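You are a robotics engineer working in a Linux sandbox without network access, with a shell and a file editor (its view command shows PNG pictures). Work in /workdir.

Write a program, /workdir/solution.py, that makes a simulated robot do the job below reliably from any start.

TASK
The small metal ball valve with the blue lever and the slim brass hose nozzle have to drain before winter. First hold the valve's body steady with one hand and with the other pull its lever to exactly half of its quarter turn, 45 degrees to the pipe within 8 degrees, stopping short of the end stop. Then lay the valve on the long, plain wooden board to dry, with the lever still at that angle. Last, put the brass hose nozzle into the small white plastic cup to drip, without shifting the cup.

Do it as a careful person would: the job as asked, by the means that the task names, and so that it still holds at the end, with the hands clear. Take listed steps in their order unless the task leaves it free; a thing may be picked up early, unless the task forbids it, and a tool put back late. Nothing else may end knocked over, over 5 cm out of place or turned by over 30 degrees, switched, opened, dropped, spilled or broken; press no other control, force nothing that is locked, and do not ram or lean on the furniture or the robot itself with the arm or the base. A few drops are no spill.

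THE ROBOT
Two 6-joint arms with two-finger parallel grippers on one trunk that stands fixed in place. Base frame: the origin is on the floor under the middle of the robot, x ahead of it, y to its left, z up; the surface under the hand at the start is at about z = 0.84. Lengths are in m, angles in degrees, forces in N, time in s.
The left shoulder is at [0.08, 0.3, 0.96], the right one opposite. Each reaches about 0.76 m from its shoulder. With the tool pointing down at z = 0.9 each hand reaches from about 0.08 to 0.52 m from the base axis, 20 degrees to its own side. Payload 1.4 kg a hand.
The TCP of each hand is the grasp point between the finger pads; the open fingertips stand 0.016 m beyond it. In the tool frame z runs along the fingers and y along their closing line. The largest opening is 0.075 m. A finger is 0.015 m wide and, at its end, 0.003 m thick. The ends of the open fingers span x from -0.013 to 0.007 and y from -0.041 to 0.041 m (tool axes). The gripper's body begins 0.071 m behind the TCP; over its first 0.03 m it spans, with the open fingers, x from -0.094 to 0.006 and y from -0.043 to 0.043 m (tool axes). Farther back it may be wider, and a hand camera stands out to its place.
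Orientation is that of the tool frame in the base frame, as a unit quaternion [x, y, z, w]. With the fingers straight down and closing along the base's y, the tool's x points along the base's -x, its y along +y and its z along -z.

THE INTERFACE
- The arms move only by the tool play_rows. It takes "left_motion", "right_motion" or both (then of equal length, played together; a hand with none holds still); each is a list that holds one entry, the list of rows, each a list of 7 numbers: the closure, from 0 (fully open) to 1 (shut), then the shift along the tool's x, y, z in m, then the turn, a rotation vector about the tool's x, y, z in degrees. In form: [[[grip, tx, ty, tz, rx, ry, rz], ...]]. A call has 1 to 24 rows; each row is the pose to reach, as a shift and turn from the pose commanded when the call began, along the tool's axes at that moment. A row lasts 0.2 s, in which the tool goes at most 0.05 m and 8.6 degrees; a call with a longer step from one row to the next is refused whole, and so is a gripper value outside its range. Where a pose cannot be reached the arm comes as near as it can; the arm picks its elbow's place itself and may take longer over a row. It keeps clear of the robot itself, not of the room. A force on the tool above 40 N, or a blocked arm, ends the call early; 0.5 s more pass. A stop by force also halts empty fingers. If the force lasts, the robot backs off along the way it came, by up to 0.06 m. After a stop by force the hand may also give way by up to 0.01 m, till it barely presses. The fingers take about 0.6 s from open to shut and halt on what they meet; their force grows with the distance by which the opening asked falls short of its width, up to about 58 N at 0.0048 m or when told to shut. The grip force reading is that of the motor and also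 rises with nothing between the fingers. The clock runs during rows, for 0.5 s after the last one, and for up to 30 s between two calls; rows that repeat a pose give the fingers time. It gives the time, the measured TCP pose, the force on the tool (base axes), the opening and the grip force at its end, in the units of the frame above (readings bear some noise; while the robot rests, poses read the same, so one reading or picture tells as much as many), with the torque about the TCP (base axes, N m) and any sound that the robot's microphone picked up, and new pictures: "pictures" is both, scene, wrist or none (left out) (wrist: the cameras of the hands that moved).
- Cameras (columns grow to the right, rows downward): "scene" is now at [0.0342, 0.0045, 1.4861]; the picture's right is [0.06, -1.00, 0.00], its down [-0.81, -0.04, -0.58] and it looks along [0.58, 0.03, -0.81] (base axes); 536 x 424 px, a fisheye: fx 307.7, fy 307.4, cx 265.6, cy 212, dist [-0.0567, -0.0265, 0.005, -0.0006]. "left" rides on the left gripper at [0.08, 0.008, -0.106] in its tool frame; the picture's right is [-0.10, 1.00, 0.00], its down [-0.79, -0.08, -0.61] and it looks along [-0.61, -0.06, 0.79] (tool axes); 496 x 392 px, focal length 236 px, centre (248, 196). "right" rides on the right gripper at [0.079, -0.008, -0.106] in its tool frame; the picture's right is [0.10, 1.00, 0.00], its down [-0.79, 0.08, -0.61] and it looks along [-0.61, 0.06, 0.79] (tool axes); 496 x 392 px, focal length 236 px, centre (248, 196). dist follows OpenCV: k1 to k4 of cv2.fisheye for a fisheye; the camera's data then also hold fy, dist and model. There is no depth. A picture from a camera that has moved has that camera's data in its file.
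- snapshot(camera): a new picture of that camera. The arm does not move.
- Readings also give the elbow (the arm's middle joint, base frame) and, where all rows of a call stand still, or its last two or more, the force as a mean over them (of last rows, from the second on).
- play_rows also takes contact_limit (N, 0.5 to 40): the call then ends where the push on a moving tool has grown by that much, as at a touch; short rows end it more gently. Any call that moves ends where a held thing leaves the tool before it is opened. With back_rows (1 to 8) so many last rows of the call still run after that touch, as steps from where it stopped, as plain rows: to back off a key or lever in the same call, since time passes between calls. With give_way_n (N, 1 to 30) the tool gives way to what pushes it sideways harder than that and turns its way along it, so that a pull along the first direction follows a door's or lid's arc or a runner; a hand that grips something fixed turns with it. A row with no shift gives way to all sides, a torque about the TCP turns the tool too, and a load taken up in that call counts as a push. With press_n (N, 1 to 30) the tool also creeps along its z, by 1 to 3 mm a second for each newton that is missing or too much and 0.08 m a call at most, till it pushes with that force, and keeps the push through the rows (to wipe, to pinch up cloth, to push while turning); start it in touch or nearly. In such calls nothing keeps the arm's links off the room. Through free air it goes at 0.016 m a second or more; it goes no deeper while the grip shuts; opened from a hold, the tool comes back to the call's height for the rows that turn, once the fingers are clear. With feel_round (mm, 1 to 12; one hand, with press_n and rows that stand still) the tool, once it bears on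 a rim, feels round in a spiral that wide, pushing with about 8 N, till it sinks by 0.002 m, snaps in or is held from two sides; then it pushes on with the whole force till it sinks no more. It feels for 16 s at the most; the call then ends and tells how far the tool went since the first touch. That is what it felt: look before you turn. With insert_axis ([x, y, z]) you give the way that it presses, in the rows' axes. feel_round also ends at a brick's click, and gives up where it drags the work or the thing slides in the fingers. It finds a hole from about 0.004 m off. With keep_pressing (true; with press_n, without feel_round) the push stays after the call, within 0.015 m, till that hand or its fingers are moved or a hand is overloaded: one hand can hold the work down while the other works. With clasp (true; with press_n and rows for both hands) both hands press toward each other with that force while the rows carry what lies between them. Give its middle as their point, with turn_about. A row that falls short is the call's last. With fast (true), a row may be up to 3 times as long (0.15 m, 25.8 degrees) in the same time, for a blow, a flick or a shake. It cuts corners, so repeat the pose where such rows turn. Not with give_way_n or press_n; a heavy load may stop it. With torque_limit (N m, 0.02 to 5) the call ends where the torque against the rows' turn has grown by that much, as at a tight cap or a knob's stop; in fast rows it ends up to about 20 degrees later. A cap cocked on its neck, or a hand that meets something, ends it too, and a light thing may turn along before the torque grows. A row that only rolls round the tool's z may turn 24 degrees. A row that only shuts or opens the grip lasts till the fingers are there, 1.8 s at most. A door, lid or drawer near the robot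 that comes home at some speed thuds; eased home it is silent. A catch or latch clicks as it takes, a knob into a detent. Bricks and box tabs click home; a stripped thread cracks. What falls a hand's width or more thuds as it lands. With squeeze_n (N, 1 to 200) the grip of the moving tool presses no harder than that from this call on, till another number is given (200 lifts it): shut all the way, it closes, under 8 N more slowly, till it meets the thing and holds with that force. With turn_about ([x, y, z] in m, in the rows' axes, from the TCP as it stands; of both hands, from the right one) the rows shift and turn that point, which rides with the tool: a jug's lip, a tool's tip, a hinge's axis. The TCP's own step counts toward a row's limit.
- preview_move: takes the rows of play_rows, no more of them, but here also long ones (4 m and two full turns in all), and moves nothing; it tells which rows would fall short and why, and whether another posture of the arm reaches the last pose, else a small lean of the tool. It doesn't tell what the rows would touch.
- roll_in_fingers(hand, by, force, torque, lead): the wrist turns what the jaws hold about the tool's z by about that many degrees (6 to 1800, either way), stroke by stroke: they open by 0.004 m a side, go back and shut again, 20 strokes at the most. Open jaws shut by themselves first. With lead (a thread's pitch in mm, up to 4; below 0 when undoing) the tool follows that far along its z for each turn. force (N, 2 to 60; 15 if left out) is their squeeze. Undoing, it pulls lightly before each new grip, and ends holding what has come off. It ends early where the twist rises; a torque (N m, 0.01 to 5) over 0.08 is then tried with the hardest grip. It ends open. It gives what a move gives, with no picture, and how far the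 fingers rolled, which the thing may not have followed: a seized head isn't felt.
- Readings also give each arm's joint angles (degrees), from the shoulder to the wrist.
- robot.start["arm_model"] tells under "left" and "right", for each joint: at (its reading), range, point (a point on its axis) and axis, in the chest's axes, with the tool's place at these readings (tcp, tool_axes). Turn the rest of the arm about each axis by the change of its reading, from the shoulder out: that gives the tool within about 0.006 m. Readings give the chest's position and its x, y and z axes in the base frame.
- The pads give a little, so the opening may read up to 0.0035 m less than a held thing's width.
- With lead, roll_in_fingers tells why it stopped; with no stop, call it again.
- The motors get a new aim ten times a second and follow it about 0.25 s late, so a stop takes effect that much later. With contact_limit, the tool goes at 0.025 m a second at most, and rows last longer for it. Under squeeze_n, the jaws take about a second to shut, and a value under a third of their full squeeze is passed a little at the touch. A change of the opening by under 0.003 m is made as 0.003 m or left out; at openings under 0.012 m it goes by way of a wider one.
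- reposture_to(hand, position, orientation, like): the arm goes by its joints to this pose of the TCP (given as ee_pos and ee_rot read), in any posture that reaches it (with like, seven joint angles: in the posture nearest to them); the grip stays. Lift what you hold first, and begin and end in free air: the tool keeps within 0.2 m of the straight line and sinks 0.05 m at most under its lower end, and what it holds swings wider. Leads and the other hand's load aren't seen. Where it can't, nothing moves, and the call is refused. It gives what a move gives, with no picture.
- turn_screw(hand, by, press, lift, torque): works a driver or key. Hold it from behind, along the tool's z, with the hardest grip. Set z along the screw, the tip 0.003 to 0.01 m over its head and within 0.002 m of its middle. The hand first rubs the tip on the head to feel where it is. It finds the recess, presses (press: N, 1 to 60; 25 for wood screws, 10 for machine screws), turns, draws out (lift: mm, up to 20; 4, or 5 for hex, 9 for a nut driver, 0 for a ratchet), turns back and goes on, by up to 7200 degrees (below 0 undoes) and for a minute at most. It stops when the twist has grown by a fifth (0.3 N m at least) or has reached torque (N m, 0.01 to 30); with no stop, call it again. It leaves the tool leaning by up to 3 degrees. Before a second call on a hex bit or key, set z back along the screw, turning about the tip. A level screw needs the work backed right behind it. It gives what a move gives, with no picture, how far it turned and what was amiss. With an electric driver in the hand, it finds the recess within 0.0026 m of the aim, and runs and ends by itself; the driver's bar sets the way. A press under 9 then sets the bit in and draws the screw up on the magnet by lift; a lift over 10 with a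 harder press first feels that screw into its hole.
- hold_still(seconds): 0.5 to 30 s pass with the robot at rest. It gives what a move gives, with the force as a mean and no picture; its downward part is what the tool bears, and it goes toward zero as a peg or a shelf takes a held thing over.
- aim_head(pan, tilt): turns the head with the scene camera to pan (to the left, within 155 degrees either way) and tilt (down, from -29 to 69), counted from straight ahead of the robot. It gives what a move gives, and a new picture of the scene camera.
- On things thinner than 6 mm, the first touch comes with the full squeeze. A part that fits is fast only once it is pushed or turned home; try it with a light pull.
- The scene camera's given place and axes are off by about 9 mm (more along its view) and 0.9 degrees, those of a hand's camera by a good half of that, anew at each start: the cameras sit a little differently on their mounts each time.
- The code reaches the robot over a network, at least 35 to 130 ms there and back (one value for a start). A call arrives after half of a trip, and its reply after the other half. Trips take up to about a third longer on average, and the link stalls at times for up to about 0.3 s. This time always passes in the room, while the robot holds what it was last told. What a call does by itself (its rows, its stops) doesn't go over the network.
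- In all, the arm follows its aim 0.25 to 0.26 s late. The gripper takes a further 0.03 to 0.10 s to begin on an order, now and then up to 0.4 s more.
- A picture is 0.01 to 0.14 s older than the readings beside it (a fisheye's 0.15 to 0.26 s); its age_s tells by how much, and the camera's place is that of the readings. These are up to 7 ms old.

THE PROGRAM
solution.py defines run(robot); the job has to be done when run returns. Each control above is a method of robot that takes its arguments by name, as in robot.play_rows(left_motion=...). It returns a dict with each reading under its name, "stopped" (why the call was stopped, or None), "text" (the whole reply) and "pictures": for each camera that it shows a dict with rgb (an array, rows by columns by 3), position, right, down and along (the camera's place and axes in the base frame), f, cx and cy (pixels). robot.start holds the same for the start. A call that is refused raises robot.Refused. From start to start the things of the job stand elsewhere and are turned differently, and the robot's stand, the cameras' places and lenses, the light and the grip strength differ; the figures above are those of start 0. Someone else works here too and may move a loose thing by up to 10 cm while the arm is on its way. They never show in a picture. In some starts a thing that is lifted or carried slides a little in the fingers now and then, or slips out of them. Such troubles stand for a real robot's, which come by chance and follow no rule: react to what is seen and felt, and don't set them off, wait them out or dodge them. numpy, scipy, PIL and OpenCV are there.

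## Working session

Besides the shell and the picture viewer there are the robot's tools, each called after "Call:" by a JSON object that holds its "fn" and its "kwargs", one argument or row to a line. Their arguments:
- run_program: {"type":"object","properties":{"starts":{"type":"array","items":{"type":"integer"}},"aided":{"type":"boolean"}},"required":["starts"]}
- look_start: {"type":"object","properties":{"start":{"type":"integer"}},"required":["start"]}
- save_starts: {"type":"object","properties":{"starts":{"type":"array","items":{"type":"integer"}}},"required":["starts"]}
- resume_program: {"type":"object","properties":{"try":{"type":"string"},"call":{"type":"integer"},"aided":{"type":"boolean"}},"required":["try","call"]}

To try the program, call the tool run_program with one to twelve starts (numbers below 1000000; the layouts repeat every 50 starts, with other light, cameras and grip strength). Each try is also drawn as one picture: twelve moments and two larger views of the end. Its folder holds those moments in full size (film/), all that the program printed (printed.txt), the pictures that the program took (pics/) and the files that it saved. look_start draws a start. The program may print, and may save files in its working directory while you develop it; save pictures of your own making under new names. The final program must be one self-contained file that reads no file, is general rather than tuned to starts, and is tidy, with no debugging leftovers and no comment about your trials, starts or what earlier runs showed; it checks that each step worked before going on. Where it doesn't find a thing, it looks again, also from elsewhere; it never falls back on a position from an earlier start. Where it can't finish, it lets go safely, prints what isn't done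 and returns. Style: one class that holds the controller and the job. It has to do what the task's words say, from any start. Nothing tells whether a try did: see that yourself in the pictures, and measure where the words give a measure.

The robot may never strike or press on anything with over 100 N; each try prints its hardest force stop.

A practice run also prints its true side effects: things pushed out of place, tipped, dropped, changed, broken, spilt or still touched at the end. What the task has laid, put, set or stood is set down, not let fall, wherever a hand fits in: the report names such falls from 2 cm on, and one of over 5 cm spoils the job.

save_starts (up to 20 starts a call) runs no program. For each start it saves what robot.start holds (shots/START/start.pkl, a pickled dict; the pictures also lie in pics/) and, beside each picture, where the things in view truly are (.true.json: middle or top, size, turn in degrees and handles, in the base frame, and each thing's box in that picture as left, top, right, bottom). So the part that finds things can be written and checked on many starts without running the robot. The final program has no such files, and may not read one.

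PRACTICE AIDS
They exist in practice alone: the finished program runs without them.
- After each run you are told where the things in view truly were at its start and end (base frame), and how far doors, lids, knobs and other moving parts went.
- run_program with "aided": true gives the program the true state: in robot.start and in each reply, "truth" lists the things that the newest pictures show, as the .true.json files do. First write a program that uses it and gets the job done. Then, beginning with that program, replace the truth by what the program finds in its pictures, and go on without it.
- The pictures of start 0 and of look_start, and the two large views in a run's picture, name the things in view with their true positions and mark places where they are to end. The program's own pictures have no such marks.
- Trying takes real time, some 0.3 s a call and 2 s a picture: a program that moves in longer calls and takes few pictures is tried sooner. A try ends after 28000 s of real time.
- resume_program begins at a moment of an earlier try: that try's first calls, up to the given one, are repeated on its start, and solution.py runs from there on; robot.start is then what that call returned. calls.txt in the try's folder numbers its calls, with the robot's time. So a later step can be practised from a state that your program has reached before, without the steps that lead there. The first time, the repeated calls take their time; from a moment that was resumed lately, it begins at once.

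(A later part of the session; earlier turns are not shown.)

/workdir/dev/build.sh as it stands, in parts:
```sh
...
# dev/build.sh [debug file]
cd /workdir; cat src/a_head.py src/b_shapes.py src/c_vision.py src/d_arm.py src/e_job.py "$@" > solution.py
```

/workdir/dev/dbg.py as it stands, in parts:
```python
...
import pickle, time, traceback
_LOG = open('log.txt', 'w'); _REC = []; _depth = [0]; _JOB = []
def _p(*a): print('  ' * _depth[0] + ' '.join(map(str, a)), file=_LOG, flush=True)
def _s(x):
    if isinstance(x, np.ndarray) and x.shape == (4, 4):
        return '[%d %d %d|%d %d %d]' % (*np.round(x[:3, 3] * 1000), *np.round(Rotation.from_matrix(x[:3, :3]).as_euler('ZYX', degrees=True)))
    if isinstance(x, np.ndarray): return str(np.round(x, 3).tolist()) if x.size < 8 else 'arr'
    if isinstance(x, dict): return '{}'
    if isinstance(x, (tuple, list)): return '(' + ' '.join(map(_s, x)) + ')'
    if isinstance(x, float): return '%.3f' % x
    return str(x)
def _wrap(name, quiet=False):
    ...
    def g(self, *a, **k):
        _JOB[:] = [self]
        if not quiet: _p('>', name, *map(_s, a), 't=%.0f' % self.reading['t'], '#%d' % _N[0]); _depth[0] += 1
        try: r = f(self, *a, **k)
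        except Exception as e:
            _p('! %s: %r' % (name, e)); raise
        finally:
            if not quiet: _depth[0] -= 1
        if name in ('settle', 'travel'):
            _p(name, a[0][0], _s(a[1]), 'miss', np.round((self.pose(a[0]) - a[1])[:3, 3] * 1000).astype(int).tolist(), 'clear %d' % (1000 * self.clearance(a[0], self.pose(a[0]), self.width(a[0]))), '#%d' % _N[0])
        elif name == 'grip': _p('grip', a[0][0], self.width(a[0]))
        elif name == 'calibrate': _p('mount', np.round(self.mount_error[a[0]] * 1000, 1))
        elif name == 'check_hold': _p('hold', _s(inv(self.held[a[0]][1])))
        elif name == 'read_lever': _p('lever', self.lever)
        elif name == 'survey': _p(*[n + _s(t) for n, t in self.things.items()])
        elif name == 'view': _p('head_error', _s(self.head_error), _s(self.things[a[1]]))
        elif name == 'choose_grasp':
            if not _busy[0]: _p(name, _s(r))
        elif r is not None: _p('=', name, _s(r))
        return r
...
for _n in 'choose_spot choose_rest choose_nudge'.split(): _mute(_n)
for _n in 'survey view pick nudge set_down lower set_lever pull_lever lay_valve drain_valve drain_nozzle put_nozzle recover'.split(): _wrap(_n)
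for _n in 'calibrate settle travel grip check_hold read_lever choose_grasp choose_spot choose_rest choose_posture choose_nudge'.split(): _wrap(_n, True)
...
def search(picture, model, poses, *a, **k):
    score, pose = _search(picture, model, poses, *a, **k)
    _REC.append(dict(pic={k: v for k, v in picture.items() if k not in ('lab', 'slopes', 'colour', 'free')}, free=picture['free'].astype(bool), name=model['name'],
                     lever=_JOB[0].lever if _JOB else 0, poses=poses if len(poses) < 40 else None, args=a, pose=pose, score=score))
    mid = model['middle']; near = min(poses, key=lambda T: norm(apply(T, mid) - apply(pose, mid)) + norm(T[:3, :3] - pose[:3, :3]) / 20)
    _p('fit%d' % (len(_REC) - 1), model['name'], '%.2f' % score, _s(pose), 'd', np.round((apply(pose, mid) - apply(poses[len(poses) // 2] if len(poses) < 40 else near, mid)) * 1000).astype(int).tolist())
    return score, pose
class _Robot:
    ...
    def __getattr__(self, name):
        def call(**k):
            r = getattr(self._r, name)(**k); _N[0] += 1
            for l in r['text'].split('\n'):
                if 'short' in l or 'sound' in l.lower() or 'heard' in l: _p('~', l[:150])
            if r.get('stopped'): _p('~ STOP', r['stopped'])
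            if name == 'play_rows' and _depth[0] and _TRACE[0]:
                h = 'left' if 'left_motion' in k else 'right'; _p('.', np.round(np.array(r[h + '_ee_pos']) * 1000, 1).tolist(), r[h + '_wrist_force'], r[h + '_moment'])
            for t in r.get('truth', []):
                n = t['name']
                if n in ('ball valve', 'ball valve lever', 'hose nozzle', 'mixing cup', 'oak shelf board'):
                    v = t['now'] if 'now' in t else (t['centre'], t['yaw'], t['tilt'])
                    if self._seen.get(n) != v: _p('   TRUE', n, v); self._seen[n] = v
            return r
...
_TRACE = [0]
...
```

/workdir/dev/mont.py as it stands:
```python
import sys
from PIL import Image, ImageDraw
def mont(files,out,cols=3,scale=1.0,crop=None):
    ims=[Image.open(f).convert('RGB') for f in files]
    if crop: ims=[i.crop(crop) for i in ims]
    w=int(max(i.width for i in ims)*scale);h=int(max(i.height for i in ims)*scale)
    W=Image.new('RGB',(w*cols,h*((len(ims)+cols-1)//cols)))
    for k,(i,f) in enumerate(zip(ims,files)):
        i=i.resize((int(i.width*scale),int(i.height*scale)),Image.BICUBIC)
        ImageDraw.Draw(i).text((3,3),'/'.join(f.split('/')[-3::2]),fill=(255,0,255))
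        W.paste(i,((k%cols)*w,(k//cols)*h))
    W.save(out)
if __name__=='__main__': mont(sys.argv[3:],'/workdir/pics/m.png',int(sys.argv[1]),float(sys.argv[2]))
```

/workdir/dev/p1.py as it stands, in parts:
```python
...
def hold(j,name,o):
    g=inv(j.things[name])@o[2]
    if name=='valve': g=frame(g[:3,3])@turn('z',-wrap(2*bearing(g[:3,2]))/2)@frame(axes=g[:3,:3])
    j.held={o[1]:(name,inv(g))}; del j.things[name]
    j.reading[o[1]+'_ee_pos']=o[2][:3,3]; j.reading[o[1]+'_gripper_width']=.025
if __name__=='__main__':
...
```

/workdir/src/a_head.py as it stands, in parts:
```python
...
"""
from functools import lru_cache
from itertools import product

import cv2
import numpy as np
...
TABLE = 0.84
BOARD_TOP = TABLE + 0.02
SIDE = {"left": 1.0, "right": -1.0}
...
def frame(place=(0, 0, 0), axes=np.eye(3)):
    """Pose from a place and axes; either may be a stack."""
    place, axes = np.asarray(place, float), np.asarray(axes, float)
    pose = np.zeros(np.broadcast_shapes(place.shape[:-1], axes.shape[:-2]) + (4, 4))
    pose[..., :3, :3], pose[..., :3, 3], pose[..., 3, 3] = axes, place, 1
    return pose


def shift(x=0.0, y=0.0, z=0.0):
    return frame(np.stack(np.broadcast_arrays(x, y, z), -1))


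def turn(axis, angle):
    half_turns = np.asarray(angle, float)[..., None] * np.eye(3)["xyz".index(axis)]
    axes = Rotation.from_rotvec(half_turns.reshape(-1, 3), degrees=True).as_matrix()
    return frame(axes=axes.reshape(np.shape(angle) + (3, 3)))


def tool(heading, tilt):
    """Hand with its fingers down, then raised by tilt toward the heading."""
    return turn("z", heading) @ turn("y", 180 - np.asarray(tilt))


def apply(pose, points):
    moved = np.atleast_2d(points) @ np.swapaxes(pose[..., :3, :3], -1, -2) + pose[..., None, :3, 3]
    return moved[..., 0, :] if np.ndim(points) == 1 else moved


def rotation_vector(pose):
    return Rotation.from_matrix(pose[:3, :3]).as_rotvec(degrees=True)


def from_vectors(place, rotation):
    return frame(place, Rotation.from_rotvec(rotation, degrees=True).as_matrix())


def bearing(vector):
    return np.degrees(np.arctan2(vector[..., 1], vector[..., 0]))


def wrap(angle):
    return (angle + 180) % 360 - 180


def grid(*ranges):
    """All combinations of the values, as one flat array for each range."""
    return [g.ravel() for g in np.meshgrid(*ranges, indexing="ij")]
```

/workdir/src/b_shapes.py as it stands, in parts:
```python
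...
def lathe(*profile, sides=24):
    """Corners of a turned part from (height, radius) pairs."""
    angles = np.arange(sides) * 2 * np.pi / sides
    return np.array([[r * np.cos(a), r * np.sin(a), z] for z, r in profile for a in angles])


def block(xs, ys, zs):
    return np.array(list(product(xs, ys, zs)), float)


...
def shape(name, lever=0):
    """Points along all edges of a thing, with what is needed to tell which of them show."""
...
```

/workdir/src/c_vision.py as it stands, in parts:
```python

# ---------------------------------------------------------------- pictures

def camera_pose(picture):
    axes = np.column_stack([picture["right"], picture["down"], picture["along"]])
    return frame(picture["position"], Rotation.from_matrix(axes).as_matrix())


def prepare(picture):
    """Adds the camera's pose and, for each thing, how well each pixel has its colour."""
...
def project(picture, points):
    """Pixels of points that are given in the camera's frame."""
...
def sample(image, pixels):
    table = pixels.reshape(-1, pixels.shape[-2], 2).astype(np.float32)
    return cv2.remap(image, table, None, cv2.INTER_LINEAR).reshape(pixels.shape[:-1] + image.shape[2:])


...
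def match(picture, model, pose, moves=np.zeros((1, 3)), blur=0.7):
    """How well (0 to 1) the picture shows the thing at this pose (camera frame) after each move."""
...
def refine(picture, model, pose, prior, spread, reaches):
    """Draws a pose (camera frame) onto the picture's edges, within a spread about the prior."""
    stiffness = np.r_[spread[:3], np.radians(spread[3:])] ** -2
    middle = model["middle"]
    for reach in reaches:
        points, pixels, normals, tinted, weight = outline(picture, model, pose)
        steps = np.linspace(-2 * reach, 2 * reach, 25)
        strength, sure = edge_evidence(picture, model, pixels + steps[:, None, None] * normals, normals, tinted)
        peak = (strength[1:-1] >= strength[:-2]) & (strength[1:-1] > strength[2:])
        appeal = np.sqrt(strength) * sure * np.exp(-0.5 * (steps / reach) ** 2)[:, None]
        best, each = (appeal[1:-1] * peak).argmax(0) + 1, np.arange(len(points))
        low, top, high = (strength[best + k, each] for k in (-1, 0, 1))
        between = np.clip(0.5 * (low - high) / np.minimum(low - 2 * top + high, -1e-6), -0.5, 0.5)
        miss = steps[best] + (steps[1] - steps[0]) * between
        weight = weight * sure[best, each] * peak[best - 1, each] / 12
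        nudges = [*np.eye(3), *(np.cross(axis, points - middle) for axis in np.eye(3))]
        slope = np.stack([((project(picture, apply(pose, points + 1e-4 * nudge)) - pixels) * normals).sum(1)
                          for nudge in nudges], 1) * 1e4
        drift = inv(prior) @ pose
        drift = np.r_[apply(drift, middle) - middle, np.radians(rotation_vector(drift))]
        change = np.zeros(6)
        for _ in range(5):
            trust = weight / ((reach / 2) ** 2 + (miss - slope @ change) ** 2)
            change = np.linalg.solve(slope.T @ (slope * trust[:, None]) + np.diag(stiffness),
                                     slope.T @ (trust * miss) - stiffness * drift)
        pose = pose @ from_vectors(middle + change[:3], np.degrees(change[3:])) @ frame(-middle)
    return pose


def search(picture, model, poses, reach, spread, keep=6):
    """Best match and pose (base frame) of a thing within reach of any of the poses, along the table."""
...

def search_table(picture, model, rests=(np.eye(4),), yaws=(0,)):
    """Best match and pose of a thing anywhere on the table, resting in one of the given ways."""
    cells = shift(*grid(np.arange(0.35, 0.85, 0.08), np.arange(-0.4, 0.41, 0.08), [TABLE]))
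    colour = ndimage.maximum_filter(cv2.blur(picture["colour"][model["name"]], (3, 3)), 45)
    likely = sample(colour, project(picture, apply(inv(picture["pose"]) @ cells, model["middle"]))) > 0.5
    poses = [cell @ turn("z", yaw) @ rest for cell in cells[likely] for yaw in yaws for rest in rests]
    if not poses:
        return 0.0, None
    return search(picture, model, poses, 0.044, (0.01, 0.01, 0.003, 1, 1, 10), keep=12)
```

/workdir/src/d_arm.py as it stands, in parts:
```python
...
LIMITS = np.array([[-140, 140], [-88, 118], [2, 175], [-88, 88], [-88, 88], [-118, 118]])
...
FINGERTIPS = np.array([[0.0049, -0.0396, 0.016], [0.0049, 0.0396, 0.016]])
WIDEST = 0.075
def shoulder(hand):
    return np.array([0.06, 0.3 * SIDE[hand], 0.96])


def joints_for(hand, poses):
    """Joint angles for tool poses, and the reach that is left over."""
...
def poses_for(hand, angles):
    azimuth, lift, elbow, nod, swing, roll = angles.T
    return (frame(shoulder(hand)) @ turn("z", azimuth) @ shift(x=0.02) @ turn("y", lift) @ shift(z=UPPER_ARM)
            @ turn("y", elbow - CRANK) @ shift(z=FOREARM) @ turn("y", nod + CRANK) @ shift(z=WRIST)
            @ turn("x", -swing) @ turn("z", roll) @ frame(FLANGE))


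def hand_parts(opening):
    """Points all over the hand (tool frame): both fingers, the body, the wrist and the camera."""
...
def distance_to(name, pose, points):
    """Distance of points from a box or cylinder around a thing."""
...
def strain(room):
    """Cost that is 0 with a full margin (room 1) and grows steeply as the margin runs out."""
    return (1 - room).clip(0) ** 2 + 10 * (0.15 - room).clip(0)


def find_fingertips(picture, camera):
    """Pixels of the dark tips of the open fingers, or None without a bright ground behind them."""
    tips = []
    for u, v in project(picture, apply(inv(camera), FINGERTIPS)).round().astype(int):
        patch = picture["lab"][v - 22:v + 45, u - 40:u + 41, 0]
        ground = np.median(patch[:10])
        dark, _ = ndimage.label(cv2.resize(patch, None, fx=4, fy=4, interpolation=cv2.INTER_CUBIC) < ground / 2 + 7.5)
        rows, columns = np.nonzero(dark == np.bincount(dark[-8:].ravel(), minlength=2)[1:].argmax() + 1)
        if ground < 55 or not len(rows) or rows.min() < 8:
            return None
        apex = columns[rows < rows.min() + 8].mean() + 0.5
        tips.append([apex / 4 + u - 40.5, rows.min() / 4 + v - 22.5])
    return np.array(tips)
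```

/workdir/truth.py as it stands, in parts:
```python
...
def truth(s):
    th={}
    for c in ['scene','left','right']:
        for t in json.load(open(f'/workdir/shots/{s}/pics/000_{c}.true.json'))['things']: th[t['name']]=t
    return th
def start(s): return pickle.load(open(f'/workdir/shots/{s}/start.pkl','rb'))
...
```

Call:
{"fn": "resume_program", "kwargs": {
  "try": "016_start9",
  "call": 24,
  "aided": true
}}

```text
start 9: the program ran to its end; ended at 46 s after 4 calls; force stops 0; side effects: spare ball valve was dropped, not set down; ball valve was let fall 8 cm into its place; picture: runs/017_start9/film.png
truly, at the start (base frame, m): ball valve middle [0.495, -0.063, 0.862], turned 94.0 degrees; ball valve lever middle [0.494, -0.048, 0.888], turned to 0.0 degrees (shut 90.0, open 0.0); oak shelf board middle [0.454, 0.144, 0.85], turned 105.0 degrees; hose nozzle middle [0.591, 0.06, 0.882], turned -106.0 degrees; mixing cup middle [0.637, 0.173, 0.873], turned 108.0 degrees; chore list middle [0.585, -0.28, 0.84], its own corners [[0.634, -0.206, 0.84], [0.524, -0.215, 0.84], [0.536, -0.355, 0.84], [0.646, -0.345, 0.84]], 100% lying open; trailer hubcap middle [0.49, -0.55, 0.853], turned -90.0 degrees; wheel cloth middle [0.727, -0.447, 0.843], its own corners [[0.796, -0.522, 0.844], [0.799, -0.383, 0.843], [0.661, -0.375, 0.845], [0.658, -0.514, 0.843]], 100% lying open; tin of paste wax middle [0.78, -0.26, 0.853], turned 90.0 degrees; waxing brush middle [0.77, 0.161, 0.882], turned 90.0 degrees; sanding block middle [0.79, -0.1, 0.855], turned 90.0 degrees
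truly, at the end (base frame, m): ball valve middle [0.614, 0.07, 0.856], turned 33.0 degrees; oak shelf board middle [0.454, 0.144, 0.85], turned 105.0 degrees; hose nozzle middle [0.63, -0.014, 0.85], turned 120.0 degrees; mixing cup middle [0.637, 0.173, 0.873], turned 108.0 degrees; waxing brush middle [0.77, 0.161, 0.882], turned 90.0 degrees; sanding block middle [0.79, -0.1, 0.855], turned 90.0 degrees; chore list middle [0.585, -0.28, 0.84], its own corners [[0.634, -0.206, 0.84], [0.524, -0.215, 0.84], [0.536, -0.355, 0.84], [0.646, -0.345, 0.84]], 100% lying open; tin of paste wax middle [0.78, -0.26, 0.853], turned 90.0 degrees
truly, parts that move: ball valve lever turns from 90 (shut) to 0 (open) degrees: 0 at the start, 0 to 0 on the way, -0 at the end
{'name': 'ball valve', 'centre': [0.614, 0.07, 0.856], 'size': [0.085, 0.034, 0.044], 'yaw': 33.0, 'tilt': 105, 'foot_top_z': [0.832, 0.879]}
```

```bash
cd /workdir && ls runs/017_start9/pics; python3 dev/mont.py 2 1.4 $(ls runs/017_start9/pics/*.png | tail -2)
```

```text
034_right.json
034_right.png
035_scene.json
035_scene.png
```

View /workdir/pics/m.png

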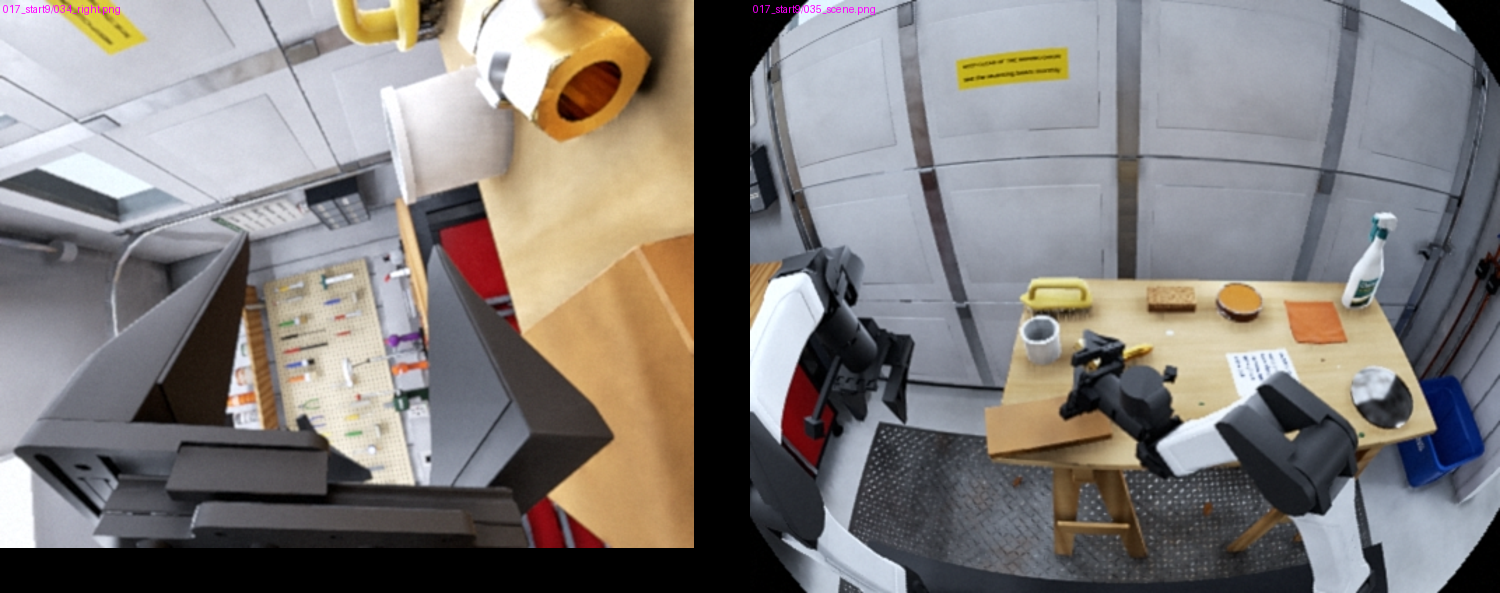

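```bash
cd /workdir && grep "TRUE hose" runs/016_start9/log.txt | tail -3; cat > solution.py <<'EOF'
import numpy as np
def run(robot):
    from scipy.spatial.transform import Rotation
    R = Rotation.from_quat(robot.start["right_ee_rot"]).inv()
    rows = [[0, *R.apply([-0.008*k, -0.02*max(0,k-5), 0.02*min(k,7)]).tolist(), 0, 0, 0] for k in range(1, 19)]
    r = robot.play_rows(right_motion=[rows], pictures="both")
    for t in r["truth"]:
        if "valve" in t["name"] or "nozzle" in t["name"]: print(t)
EOF
```

```text
     TRUE hose nozzle ([0.6, 0.059, 0.883], -106.0, 0)
       TRUE hose nozzle ([0.601, 0.059, 0.883], -106.0, 1)
       TRUE hose nozzle ([0.633, -0.006, 0.85], -161.0, 98)
```

Call:
{"fn": "resume_program", "kwargs": {
  "try": "017_start9",
  "call": 26,
  "aided": true
}}

```text
start 9: the program ran to its end; ended at 50 s after 1 calls; force stops 0; side effects: spare ball valve was dropped, not set down; ball valve was let fall 8 cm into its place; picture: runs/018_start9/film.png
truly, at the start (base frame, m): ball valve middle [0.495, -0.063, 0.862], turned 94.0 degrees; ball valve lever middle [0.494, -0.048, 0.888], turned to 0.0 degrees (shut 90.0, open 0.0); oak shelf board middle [0.454, 0.144, 0.85], turned 105.0 degrees; hose nozzle middle [0.591, 0.06, 0.882], turned -106.0 degrees; mixing cup middle [0.637, 0.173, 0.873], turned 108.0 degrees; chore list middle [0.585, -0.28, 0.84], its own corners [[0.634, -0.206, 0.84], [0.524, -0.215, 0.84], [0.536, -0.355, 0.84], [0.646, -0.345, 0.84]], 100% lying open; trailer hubcap middle [0.49, -0.55, 0.853], turned -90.0 degrees; wheel cloth middle [0.727, -0.447, 0.843], its own corners [[0.796, -0.522, 0.844], [0.799, -0.383, 0.843], [0.661, -0.375, 0.845], [0.658, -0.514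, 0.843]], 100% lying open; tin of paste wax middle [0.78, -0.26, 0.853], turned 90.0 degrees; waxing brush middle [0.77, 0.161, 0.882], turned 90.0 degrees; sanding block middle [0.79, -0.1, 0.855], turned 90.0 degrees
truly, at the end (base frame, m): ball valve middle [0.614, 0.07, 0.856], turned 33.0 degrees; ball valve lever middle [0.639, 0.057, 0.849], turned to -0.0 degrees (shut 90.0, open 0.0); oak shelf board middle [0.454, 0.144, 0.85], turned 105.0 degrees; hose nozzle middle [0.63, -0.014, 0.85], turned 120.0 degrees; mixing cup middle [0.637, 0.173, 0.873], turned 108.0 degrees; chore list middle [0.585, -0.28, 0.84], its own corners [[0.634, -0.206, 0.84], [0.524, -0.215, 0.84], [0.536, -0.355, 0.84], [0.646, -0.345, 0.84]], 100% lying open; trailer hubcap middle [0.49, -0.55, 0.853], turned -90.0 degrees
truly, parts that move: ball valve lever turns from 90 (shut) to 0 (open) degrees: 0 at the start, 0 to 0 on the way, -0 at the end
{'name': 'ball valve', 'centre': [0.614, 0.07, 0.856], 'size': [0.085, 0.034, 0.044], 'yaw': 33.0, 'tilt': 105, 'foot_top_z': [0.832, 0.879]}
{'name': 'ball valve lever', 'centre': [0.639, 0.057, 0.849], 'handles': [[0.653, 0.062, 0.847]], 'moves': 'turns', 'axis': [-0.52, 0.82, 0.25], 'pivot': [0.625, 0.051, 0.85], 'now': -0.0, 'shut_open': [90.0, 0.0]}
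{'name': 'hose nozzle', 'centre': [0.63, -0.014, 0.85], 'size': [0.028, 0.028, 0.085], 'yaw': 120.0, 'tilt': 98, 'foot_top_z': [0.831, 0.87]}
```

```bash
cd /workdir && cp -r src dev/src_v1 && python3 - <<'EOF'
import re
p='src/a_head.py'; s=open(p).read()
s=s.replace('''    half_turns = np.asarray(angle, float)[..., None] * np.eye(3)["xyz".index(axis)]
    axes = Rotation.from_rotvec(half_turns.reshape(-1, 3), degrees=True).as_matrix()''','''    vectors = np.asarray(angle, float)[..., None] * np.eye(3)["xyz".index(axis)]
    axes = Rotation.from_rotvec(vectors.reshape(-1, 3), degrees=True).as_matrix()''')
s=s.replace("from itertools import product\n","from itertools import product\nfrom types import SimpleNamespace\n")
s=s.replace("from functools import lru_cache","from contextlib import suppress\nfrom functools import lru_cache")
open(p,'w').write(s)

p='src/b_shapes.py'; s=open(p).read()
s+='''

def rolled(angle):
    """The valve, rolled about its pipe."""
    return shift(z=0.017) @ turn("x", angle) @ shift(z=-0.017)


def fallen(name, lever):
    """The ways in which a thing lies after a fall."""
    if name == "valve":
        return list(rolled(np.array([-107, 105 if lever < 10 else 70])))
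    return [shift(-0.042, 0, 0.016) @ turn("y", 98)] if name == "nozzle" else []
'''
open(p,'w').write(s)

p='src/c_vision.py'; s=open(p).read()
s=s.replace('''    """Draws a pose (camera frame) onto the picture's edges, within a spread about the prior."""
    stiffness = np.r_[spread[:3], np.radians(spread[3:])] ** -2
    middle = model["middle"]
''','''    """Draws a pose (camera frame) onto the picture's edges, within a spread (base axes) about the prior."""
    axes = np.kron(np.eye(2), (picture["pose"] @ prior)[:3, :3])
    stiffness = axes.T @ np.diag(np.r_[spread[:3], np.radians(spread[3:])] ** -2) @ axes
    middle = model["middle"]
''')
s=s.replace('''            change = np.linalg.solve(slope.T @ (slope * trust[:, None]) + np.diag(stiffness),
                                     slope.T @ (trust * miss) - stiffness * drift)''','''            change = np.linalg.solve(slope.T @ (slope * trust[:, None]) + stiffness,
                                     slope.T @ (trust * miss) - stiffness @ drift)''')
i=s.index('def search_table')
s=s[:i]+'''def search_table(picture, model, rests, support):
    """Best match and pose of a thing anywhere on the table, resting in one of the given ways."""
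    x, y = grid(np.arange(0.35, 0.85, 0.08), np.arange(-0.4, 0.41, 0.08))
    cells = shift(x, y, support(model["name"], x, y))
    colour = ndimage.maximum_filter(cv2.blur(picture["colour"][model["name"]], (3, 3)), 45)
    likely = sample(colour, project(picture, apply(inv(picture["pose"]) @ cells, model["middle"]))) > 0.5
    poses = [cell @ rest for cell in cells[likely] for rest in rests]
    return search(picture, model, poses, 0.044, FLAT, keep=12) if poses else (0.0, None)
'''
s=s.replace('''# ---------------------------------------------------------------- pictures
''','''# ---------------------------------------------------------------- pictures

# How far a fit may stray from its guess: along and about the base's x, y and z.
FLAT = (0.01, 0.01, 0.003, 1, 1, 10)
LOOSE = (0.015, 0.015, 0.015, 4, 4, 8)
TIGHT = (0.003, 0.003, 0.003, 3, 3, 3)

''')
open(p,'w').write(s)
EOF
cat > src/e_job.py <<'EOF'


# ---------------------------------------------------------------- the job

LEVER_GOAL = 45
PINCH = shift(0.032, 0, 0.065) @ tool(0, -64)      # the hand on the lever, in the lever's frame
HEAD_AIMS = ((0, 42), (14, 36), (-14, 48), (0, 30))
SURE = {"valve": 0.36, "board": 0.33, "nozzle": 0.4, "cup": 0.42}
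DETOUR = 3.0                                       # cost of setting a thing down to take it anew
HOPELESS = 30.0


class Job:
    """Controller and job. A step that goes wrong raises RuntimeError and is tried again."""

    def __init__(self, robot):
        self.robot, self.reading = robot, robot.start
        self.closure = dict.fromkeys(SIDE, 0.0)
        self.mount = {hand: inv(self.pose(hand)) @ camera_pose(robot.start["pictures"][hand]) for hand in SIDE}
        self.mount_error = dict.fromkeys(SIDE, np.zeros(3))
        self.head_error = None                         # how far the head camera misplaces things
        self.overview = None                           # the head camera's picture of the table
        self.things = {}                               # name -> pose of what stands free
        self.load = None                               # the grasp by which a thing is held
        self.entry_costs = {}
        self.lever = 0
        self.mishaps = 0

    # ------------------------------------------------------------ moving

    def pose(self, hand):
        axes = Rotation.from_quat(self.reading[hand + "_ee_rot"]).as_matrix()
        return frame(self.reading[hand + "_ee_pos"], axes)

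    def width(self, hand):
        return self.reading[hand + "_gripper_width"]

    def holds(self, hand):
        return self.load is not None and self.load.hand == hand

    def play(self, hand, path):
        """Plays one row for each pose. Rows count from the measured pose, which makes up for the sag."""
        origin = self.pose(hand)
        for first in range(0, len(path), 24):
            steps = inv(origin) @ path[first:first + 24]
            rows = [[self.closure[hand], *step[:3, 3].tolist(), *rotation_vector(step).tolist()] for step in steps]
            self.reading = self.robot.play_rows(**{hand + "_motion": [rows]})
            origin = origin @ steps[-1]
            if self.load and self.width(self.load.hand) < self.load.width - 0.005:
                raise RuntimeError(f"the {self.load.name} slipped")
            if self.reading["stopped"]:
                raise RuntimeError(f"a move was stopped: {self.reading['stopped']}")

    def glide(self, hand, goal, step=0.015):
        """Moves in a straight line."""
        start = self.pose(hand)
        change = inv(start) @ goal
        place, rotation = change[:3, 3], rotation_vector(change)
        count = int(max(norm(place) / step, norm(rotation) / 5)) + 1
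        self.play(hand, np.array([start @ from_vectors(place * k, rotation * k)
                                  for k in np.arange(1, count + 1) / count]))

    def settle(self, hand, goal, within=0.002):
        """Glides to a pose and works off what the joints' friction leaves over."""
        for _ in range(4):
            miss = inv(self.pose(hand)) @ goal
            if norm(miss[:3, 3]) < within and norm(rotation_vector(miss)) < 2:
                return
            self.glide(hand, goal)

    def travel(self, hand, goal):
        """Goes to a pose by the joints, over the lowest arch that keeps clear of everything."""
        start, routes = self.pose(hand), []
        for rise in (0, 0.03, 0.06, 0.1, 0.14):
            top = min(start[2, 3], goal[2, 3]) + rise
            corners = np.array([start, *(shift(z=max(0, top - end[2, 3])) @ end for end in (start, goal)), goal])
            angles = joints_for(hand, corners)[0]
            angles[1:3] = angles[1:3].clip(LIMITS[:, 0] + 4, LIMITS[:, 1] - 4)
            path = poses_for(hand, np.vstack([np.linspace(a, b, 80) for a, b in zip(angles, angles[1:])]))
            gone = norm(path[::4, :3, 3] - start[:3, 3], axis=1)
            left = norm(path[::4, :3, 3] - goal[:3, 3], axis=1)
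            gaps = self.clearance(hand, path[::4], self.width(hand))
            wanted = np.minimum(gaps[0] + gone / 2, gaps[-1] + left / 2).clip(None, 0.035)
            routes.append(((wanted - gaps).max() + rise / 20, path))
        path = min(routes, key=lambda route: route[0])[1]
        steps = inv(path[:-1]) @ path[1:]
        turns = np.degrees(Rotation.from_matrix(steps[:, :3, :3]).magnitude())
        pace = 0.022 if self.holds(hand) else 0.032
        rows = np.r_[0, np.cumsum(np.maximum(norm(steps[:, :3, 3], axis=1) / pace, turns / 5.5))]
        eased = np.linspace(0, 1, int(rows[-1] * 1.1) + 4)[1:]
        eased -= np.sin(2 * np.pi * eased) / 25
        self.play(hand, path[np.interp(eased * rows[-1], rows, np.arange(len(path))).round().astype(int)])

    def grip(self, hand, opening):
        self.closure[hand] = float(np.clip(1 - opening / WIDEST, 0, 1))
        self.play(hand, np.array([self.pose(hand)] * 4))

    def park(self, hand):
        """Takes the hand out of the head camera's view; a load stays above the place it came from."""
        home = shift(z=0.08) @ self.load.origin if self.holds(hand) else shift(0.33, 0.36 * SIDE[hand], 1.03) @ tool(0, 10)
        if norm((self.pose(hand) - home)[:3, 3]) > 0.03:
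            self.travel(hand, home)

    def lower(self, goal):
        """Lowers the load from 4 cm above the hand's goal until something bears it."""
        hand = self.load.hand
        self.glide(hand, shift(z=self.pose(hand)[2, 3] - goal[2, 3] - 0.022) @ goal, step=0.006)
        heights = [self.pose(hand)[2, 3] - goal[2, 3]]
        while len(heights) < 3 or heights[-3] - heights[-1] > 0.0035:
            if heights[-1] < -0.03:
                raise RuntimeError(f"nothing is there to bear the {self.load.name}")
            self.glide(hand, shift(z=heights[-1] - 0.005) @ goal, step=0.003)
            heights.append(self.pose(hand)[2, 3] - goal[2, 3])

    # ------------------------------------------------------------ seeing

    def model(self, name):
        return shape(name, self.lever if name == "valve" else 0)

    def middle(self, name, pose):
        return apply(pose, self.model(name)["middle"])

    def look(self, camera, subject=None):
        """A new picture, with the hands blanked out, and their load unless it is the subject."""
        picture = prepare(self.robot.snapshot(camera=camera)["pictures"][camera])
        if camera in SIDE:
            picture["tool"] = picture["pose"] @ inv(self.mount[camera])
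            picture["pose"] = picture["tool"] @ frame(self.mount_error[camera]) @ self.mount[camera]
            front = np.array([[7, 0, 15], [7, 2, 15], [7, 0, -70], [7, 30, -70]]) / 1000
            front[:, 1] += self.width(camera) / 2
            covers = [apply(picture["tool"], front * [1, side, 1]) for side in (-1, 1)]
        else:
            if self.head_error is not None:
                picture["pose"][:3, 3] -= self.head_error
            covers = [apply(self.pose(hand), part) for hand in SIDE for part in hand_parts(self.width(hand))]
        if self.load and self.load.name != subject:
            covers.append(apply(self.pose(self.load.hand) @ self.load.hold, self.model(self.load.name)["corners"]))
        for cover in covers:
            pixels = project(picture, apply(inv(picture["pose"]), cover)).round().astype(np.int32)
            cv2.fillConvexPoly(picture["free"], cv2.convexHull(pixels), 0)
        return picture

    def calibrate(self):
        """Finds each hand camera's true place from where it sees the fingertips."""
        for hand, side in SIDE.items():
            camera, self.closure[hand] = self.mount[hand], 0.0
            for y, heading, tilt in ((0.2, 20, 10), (0.12, 30, 0), (0.2, 0, 35)):
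                self.travel(hand, shift(0.4, y * side, 1.01) @ tool(-heading * side, tilt))
                offset = camera_offset(self.look(hand), camera)
                if offset is not None:
                    self.mount_error[hand] = offset
                    break
            self.park(hand)

    def support(self, name, x, y):
        """Height of what bears a thing at this place."""
        if name not in ("valve", "nozzle") or "board" not in self.things:
            return TABLE + 0 * x
        inside = distance_to("board", self.things["board"], shift(x, y, TABLE + 0.01)[..., :3, 3]) < 0
        return np.where(inside, BOARD_TOP, TABLE)

    def rests(self, name):
        """The ways in which a thing may rest at the origin."""
        yaws = {"valve": range(0, 360, 15), "board": range(0, 180, 6)}.get(name, [0])
        upset = fallen(name, self.lever) if self.mishaps else []
        return [*turn("z", yaws), *(turn("z", yaw) @ way for way in upset for yaw in range(0, 360, 15))]

    def grounded(self, name, seen):
        """The pose at rest that comes nearest to one that was seen."""
        way = max([np.eye(4), *fallen(name, self.lever)], key=lambda way: way[2, :3] @ seen[2, :3])
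        axis = 2 if name == "nozzle" and way[2, 2] < 0.5 else 0
        pose = turn("z", bearing(seen[:3, axis])) @ way
        place = self.middle(name, seen)
        return shift(*(place - self.middle(name, pose))[:2], self.support(name, *place[:2])) @ pose

    def survey(self, *names):
        """Finds things with the head camera, looking again with other aims until it is sure."""
        for hand in SIDE:
            self.park(hand)
        self.entry_costs.clear()
        best = {name: 0.0 for name in names if not self.load or name != self.load.name}
        for number, (pan, tilt) in enumerate(HEAD_AIMS):
            doubtful = [name for name in best if best[name] < SURE[name]]
            if not doubtful:
                return
            self.reading = self.robot.aim_head(pan=pan, tilt=tilt)
            picture = self.look("scene")
            if number == 0:
                self.overview = picture
            for name in doubtful:
                score, pose = search_table(picture, self.model(name), self.rests(name), self.support)
                if score > best[name]:
                    best[name], self.things[name] = score, self.grounded(name, pose)
        for name, score in best.items():
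            if score < 0.6 * SURE[name]:
                raise RuntimeError(f"the {name} is not in sight")

    def sight(self, picture, name, expected, reach=0.015, spread=LOOSE, yaws=(0,), least=0.28):
        """Pose of a thing near the expected one."""
        middle = frame(self.middle(name, expected))
        upset = name == "valve" and (self.load.rest if self.load else expected)[2, 2] < 0.8
        guesses = [shift(z=z * spread[2]) @ middle @ turn("z", yaw) @ inv(middle) @ expected @ rolled(roll)
                   for yaw in yaws for z in (-0.8, 0, 0.8) for roll in (range(-40, 41, 20) if upset else [0])]
        score, pose = search(picture, self.model(name), guesses, reach, spread)
        if score < least:
            raise RuntimeError(f"the {name} is not where it was")
        return pose

    def view(self, hand, name, heading):
        """Looks at a thing from a safe height with a hand's camera. Returns its pose as seen."""
        place = self.middle(name, self.things[name])
        outward = bearing(place - shoulder(hand))
        back, tilt, share = grid(np.arange(0.07, 0.22, 0.02), (20, 28, 36), (1, 0.5, 0))
        headings = turn("z", outward + share * wrap(heading - outward))
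        views = shift(*place[:2], TABLE + 0.145) @ headings @ shift(x=-back) @ tool(0, tilt)
        cost = self.burden(hand, views[:, None], WIDEST) + 5 * back + tilt / 100 - share / 5
        self.travel(hand, views[cost.argmin()])
        yaws = (0,) if name != "valve" and self.things[name][2, 2] > 0.5 else (-12, 0, 12)
        seen = self.sight(self.look(hand), name, self.things[name], 0.06, yaws=yaws)
        if self.head_error is None:
            if norm((place - self.middle(name, seen))[:2]) > 0.02:  # it may have been moved meanwhile
                self.survey(name)
            self.head_error = (self.middle(name, self.things[name]) - self.middle(name, seen)) * [1, 1, 0]
            self.things = {other: frame(-self.head_error) @ pose for other, pose in self.things.items()}
        self.things[name] = self.grounded(name, seen)
        return seen

    def confirm(self, name):
        """Makes sure with the head camera that nobody has moved the board or the cup."""
        picture, model = self.look("scene"), self.model(name)
        here = search(picture, model, [self.things[name]], 0.012, FLAT)[0]
        elsewhere = search_table(picture, model, self.rests(name), self.support)[0]
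        if elsewhere > max(1.4 * here, 0.7 * SURE[name]):
            raise RuntimeError(f"the {name} is not where it was")

    def nozzle_in_cup(self):
        """Whether the head camera sees brass in the cup's mouth."""
        self.survey("cup")
        picture = self.overview
        mouth = np.vstack([lathe((66, radius)) for radius in range(4, 28, 3)]) / 1000
        pixels = project(picture, apply(inv(picture["pose"]) @ self.things["cup"], mouth))
        return (sample(picture["colour"]["nozzle"], pixels) > 0.3).mean() > 0.06

    # ------------------------------------------------------------ planning

    def clearance(self, hand, poses, opening, skip=()):
        """Least distance, at each pose, of the hand and its load from the table and the things."""
        cloud = np.vstack(hand_parts(opening))
        if self.holds(hand):
            cloud = np.vstack([cloud, apply(self.load.hold, self.model(self.load.name)["points"][::25])])
        points = apply(poses, cloud)
        heights = points[..., 2] - TABLE
        if skip:  # the fingers have to come near the table to take or leave a thing
            heights = heights + 0.02 * (norm(cloud, axis=1) < 0.085)
        gaps = [distance_to(name, pose, points) for name, pose in self.things.items() if name not in skip]
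        return np.minimum.reduce([heights, *gaps]).min(-1)

    def burden(self, hand, moves, opening, skip=()):
        """Cost of each sequence of poses, by how near it comes to the arm's limits and to things."""
        angles, spare = joints_for(hand, moves)
        room = np.minimum(angles - LIMITS[:, 0], LIMITS[:, 1] - angles).min(-1)
        cost = strain(room.min(-1) / 14) + strain(spare.min(-1) / 0.02)
        usable = cost < 8
        if usable.any():
            cost[usable] += 2 * strain(self.clearance(hand, moves[usable], opening, skip).min(-1) / 0.025)
        return np.where(usable, cost, cost + HOPELESS)

    def valve_grasps(self, valve):
        """Grasps of the valve's hexagons, the holds once the jaws have squared it up, and their costs."""
        roll = np.degrees(np.arctan2(valve[2, 1], valve[2, 2]))
        flat = np.clip(60 * round(roll / 60), -120, 60)
        bank = np.clip(roll - flat, -30, 30)
        end, slant, tilt = grid((-1, 1), range(-35, 36, 5), range(16, 53, 4))
        places = shift(0.031 * end, 0, 0.021 + abs(bank) / 6000)
        grasps = valve @ rolled(bank - roll) @ places @ tool(90 + 90 * end + slant, tilt)
        holds = inv(rolled(-flat) @ places @ tool(90 + 90 * end, tilt))
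        cost = (slant / 30) ** 4 + abs(slant) / 100 + ((tilt - 38) / 40) ** 2
        if self.lever > 10:  # the lever stands in the way of these
            cost += HOPELESS * ((end > 0) | (abs(slant) > 20))
        return grasps, holds, rolled(flat), cost, np.where(end < 0, 0, DETOUR)

    def nozzle_grasps(self, hand, nozzle):
        """Grasps of the standing or lying nozzle, the holds that they give, and their costs."""
        if nozzle[2, 2] > 0.5:
            tilt, heading = grid(range(30, 71, 5), range(-90, 91, 10))
            grasps = frame(apply(nozzle, [0, 0, 0.063])) @ tool(heading, tilt)
            rest, cost = np.eye(4), ((tilt - 50) / 40) ** 2
        else:
            tilt, heading = grid(range(-35, 51, 5), (0, 180))
            places = (nozzle @ shift(z=np.where((tilt < -10) & (heading == 0), 0.063, 0.04)))[:, :3, 3]
            places[:, 2] = nozzle[2, 3] + 0.002
            grasps = frame(places) @ tool(bearing(nozzle[:3, 2]) + heading, tilt)
            rest, cost = fallen("nozzle", 0)[0], (tilt.clip(0) / 60) ** 2
        holds = inv(grasps) @ nozzle
        slopes = np.degrees(np.arctan2(-holds[:, 0, 2], -holds[:, 2, 2])).round()
        for slope in slopes[(slopes > 0) & (slopes < 85)]:
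            if (hand, slope) not in self.entry_costs:
                self.entry_costs[hand, slope] = self.choose_entry(hand, inv(shift(z=0.063) @ tool(0, slope)))[0]
        onward = np.array([self.entry_costs.get((hand, slope), np.inf) for slope in slopes])
        return grasps, holds, rest, cost, onward.clip(None, DETOUR)

    def choose_grasp(self, name, pose):
        """The best grasp of a thing at this pose. It is direct if the job can go on from it."""
        options = []
        for hand in ("right",) if name == "valve" else SIDE:
            found = self.valve_grasps(pose) if name == "valve" else self.nozzle_grasps(hand, pose)
            grasps, holds, rest, extra, onward = found
            moves = np.stack([grasps, grasps @ shift(z=-0.045), shift(z=0.025) @ grasps], 1)
            for opening in (WIDEST, 0.052) if pose[2, 2] > 0.5 else (0.046,):
                cost = self.burden(hand, moves, opening, skip=(name,)) + extra + onward
                if opening < WIDEST:
                    cost += 0.3 + 3 * extra
                k = cost.argmin()
                options.append(SimpleNamespace(name=name, hand=hand, cost=cost[k], pose=inv(pose) @ grasps[k],
                                               opening=opening, hold=holds[k], rest=rest, direct=onward[k] < DETOUR))
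        return min(options, key=lambda option: option.cost)

    def choose_nudge(self):
        """Cost, and first and last pose (valve's frame), of the push that best frees the valve for a grasp."""
        valve, options = self.things["valve"], []
        for end, side, stroke in product((-1, 1), (-1, 1), (0.028, 0.042)):
            heading, tilt = grid(range(0, 360, 10), (36, 42, 48))
            ahead = tool(heading, 90)[:, :3, 2]
            hands = frame(-0.003 * ahead) @ tool(heading, tilt)
            contact = 0.018 + 0.008 * abs(ahead[:, 1])
            paths = np.stack([shift(0.033 * end, side * (contact + gap), 0.023) @ hands
                              for gap in (0.013, -stroke)], 1)
            moves = valve @ np.concatenate([paths, shift(z=0.05) @ paths[:, :1]], 1)
            cost = self.burden("right", moves, 0, skip=("valve",))
            cost += HOPELESS * ((side * ahead[:, 1] > 0.2) | (end * ahead[:, 0] > 0.4))
            pivot = shift(x=-0.015 * end)
            turned = valve @ pivot @ turn("z", -end * side * np.degrees(np.arctan(stroke / 0.048))) @ inv(pivot)
            room = min(distance_to(name, pose, apply(turned, self.model("valve")["corners"])).min()
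                       for name, pose in self.things.items() if name != "valve")
            later = 1.5 + strain(room / 0.02) + self.choose_grasp("valve", turned).cost
            options.append((cost.min() + later, paths[cost.argmin()]))
        return min(options, key=lambda option: option[0])

    def choose_entry(self, hand, hold):
        """Cost and the hand's poses (above, inside; cup's frame) for standing the nozzle in the cup."""
        heading, lean = grid(range(-90, 91, 10), range(-15, 16, 5))
        ahead = turn("z", -bearing(inv(hold)[:3, 2]))
        above, inside = (shift(z=z) @ turn("z", heading) @ shift(x=-slope / 3000) @ turn("y", slope) @ ahead @ inv(hold)
                         for z, slope in ((0.086, lean), (0.007, np.maximum(lean, 0.4 * lean))))
        cup = frame(self.things["cup"][:3, 3])
        moves = np.stack([shift(z=0.025) @ cup @ above, cup @ inside], 1)
        cost = self.burden(hand, moves, 0.035, skip=("cup", "nozzle")) + (lean / 15) ** 2
        k = cost.argmin()
        return cost[k], above[k], inside[k]

    def choose_spot(self):
        """A pose on bare table for the load, from which it can be taken well."""
        load, picture = self.load, self.overview
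        x, y = grid(np.arange(0.4, 0.66, 0.025), np.arange(-0.3, 0.15, 0.03))
        patches = apply(shift(x, y, TABLE), block(*[np.linspace(-0.05, 0.05, 7)] * 2, [0]))
        colours = sample(picture["lab"], project(picture, apply(inv(picture["pose"]), patches)))
        odd = norm(colours - np.median(colours, axis=(0, 1)), axis=-1) > 20
        ground = 2 * odd.mean(1) + 10 * (colours[..., 0] < 45).mean(1)
        index, yaw = grid(np.flatnonzero(ground < ground.min() + 1), range(0, 360, 10))
        spots = shift(x[index], y[index], TABLE) @ turn("z", yaw) @ load.rest
        puts = spots @ inv(load.hold)
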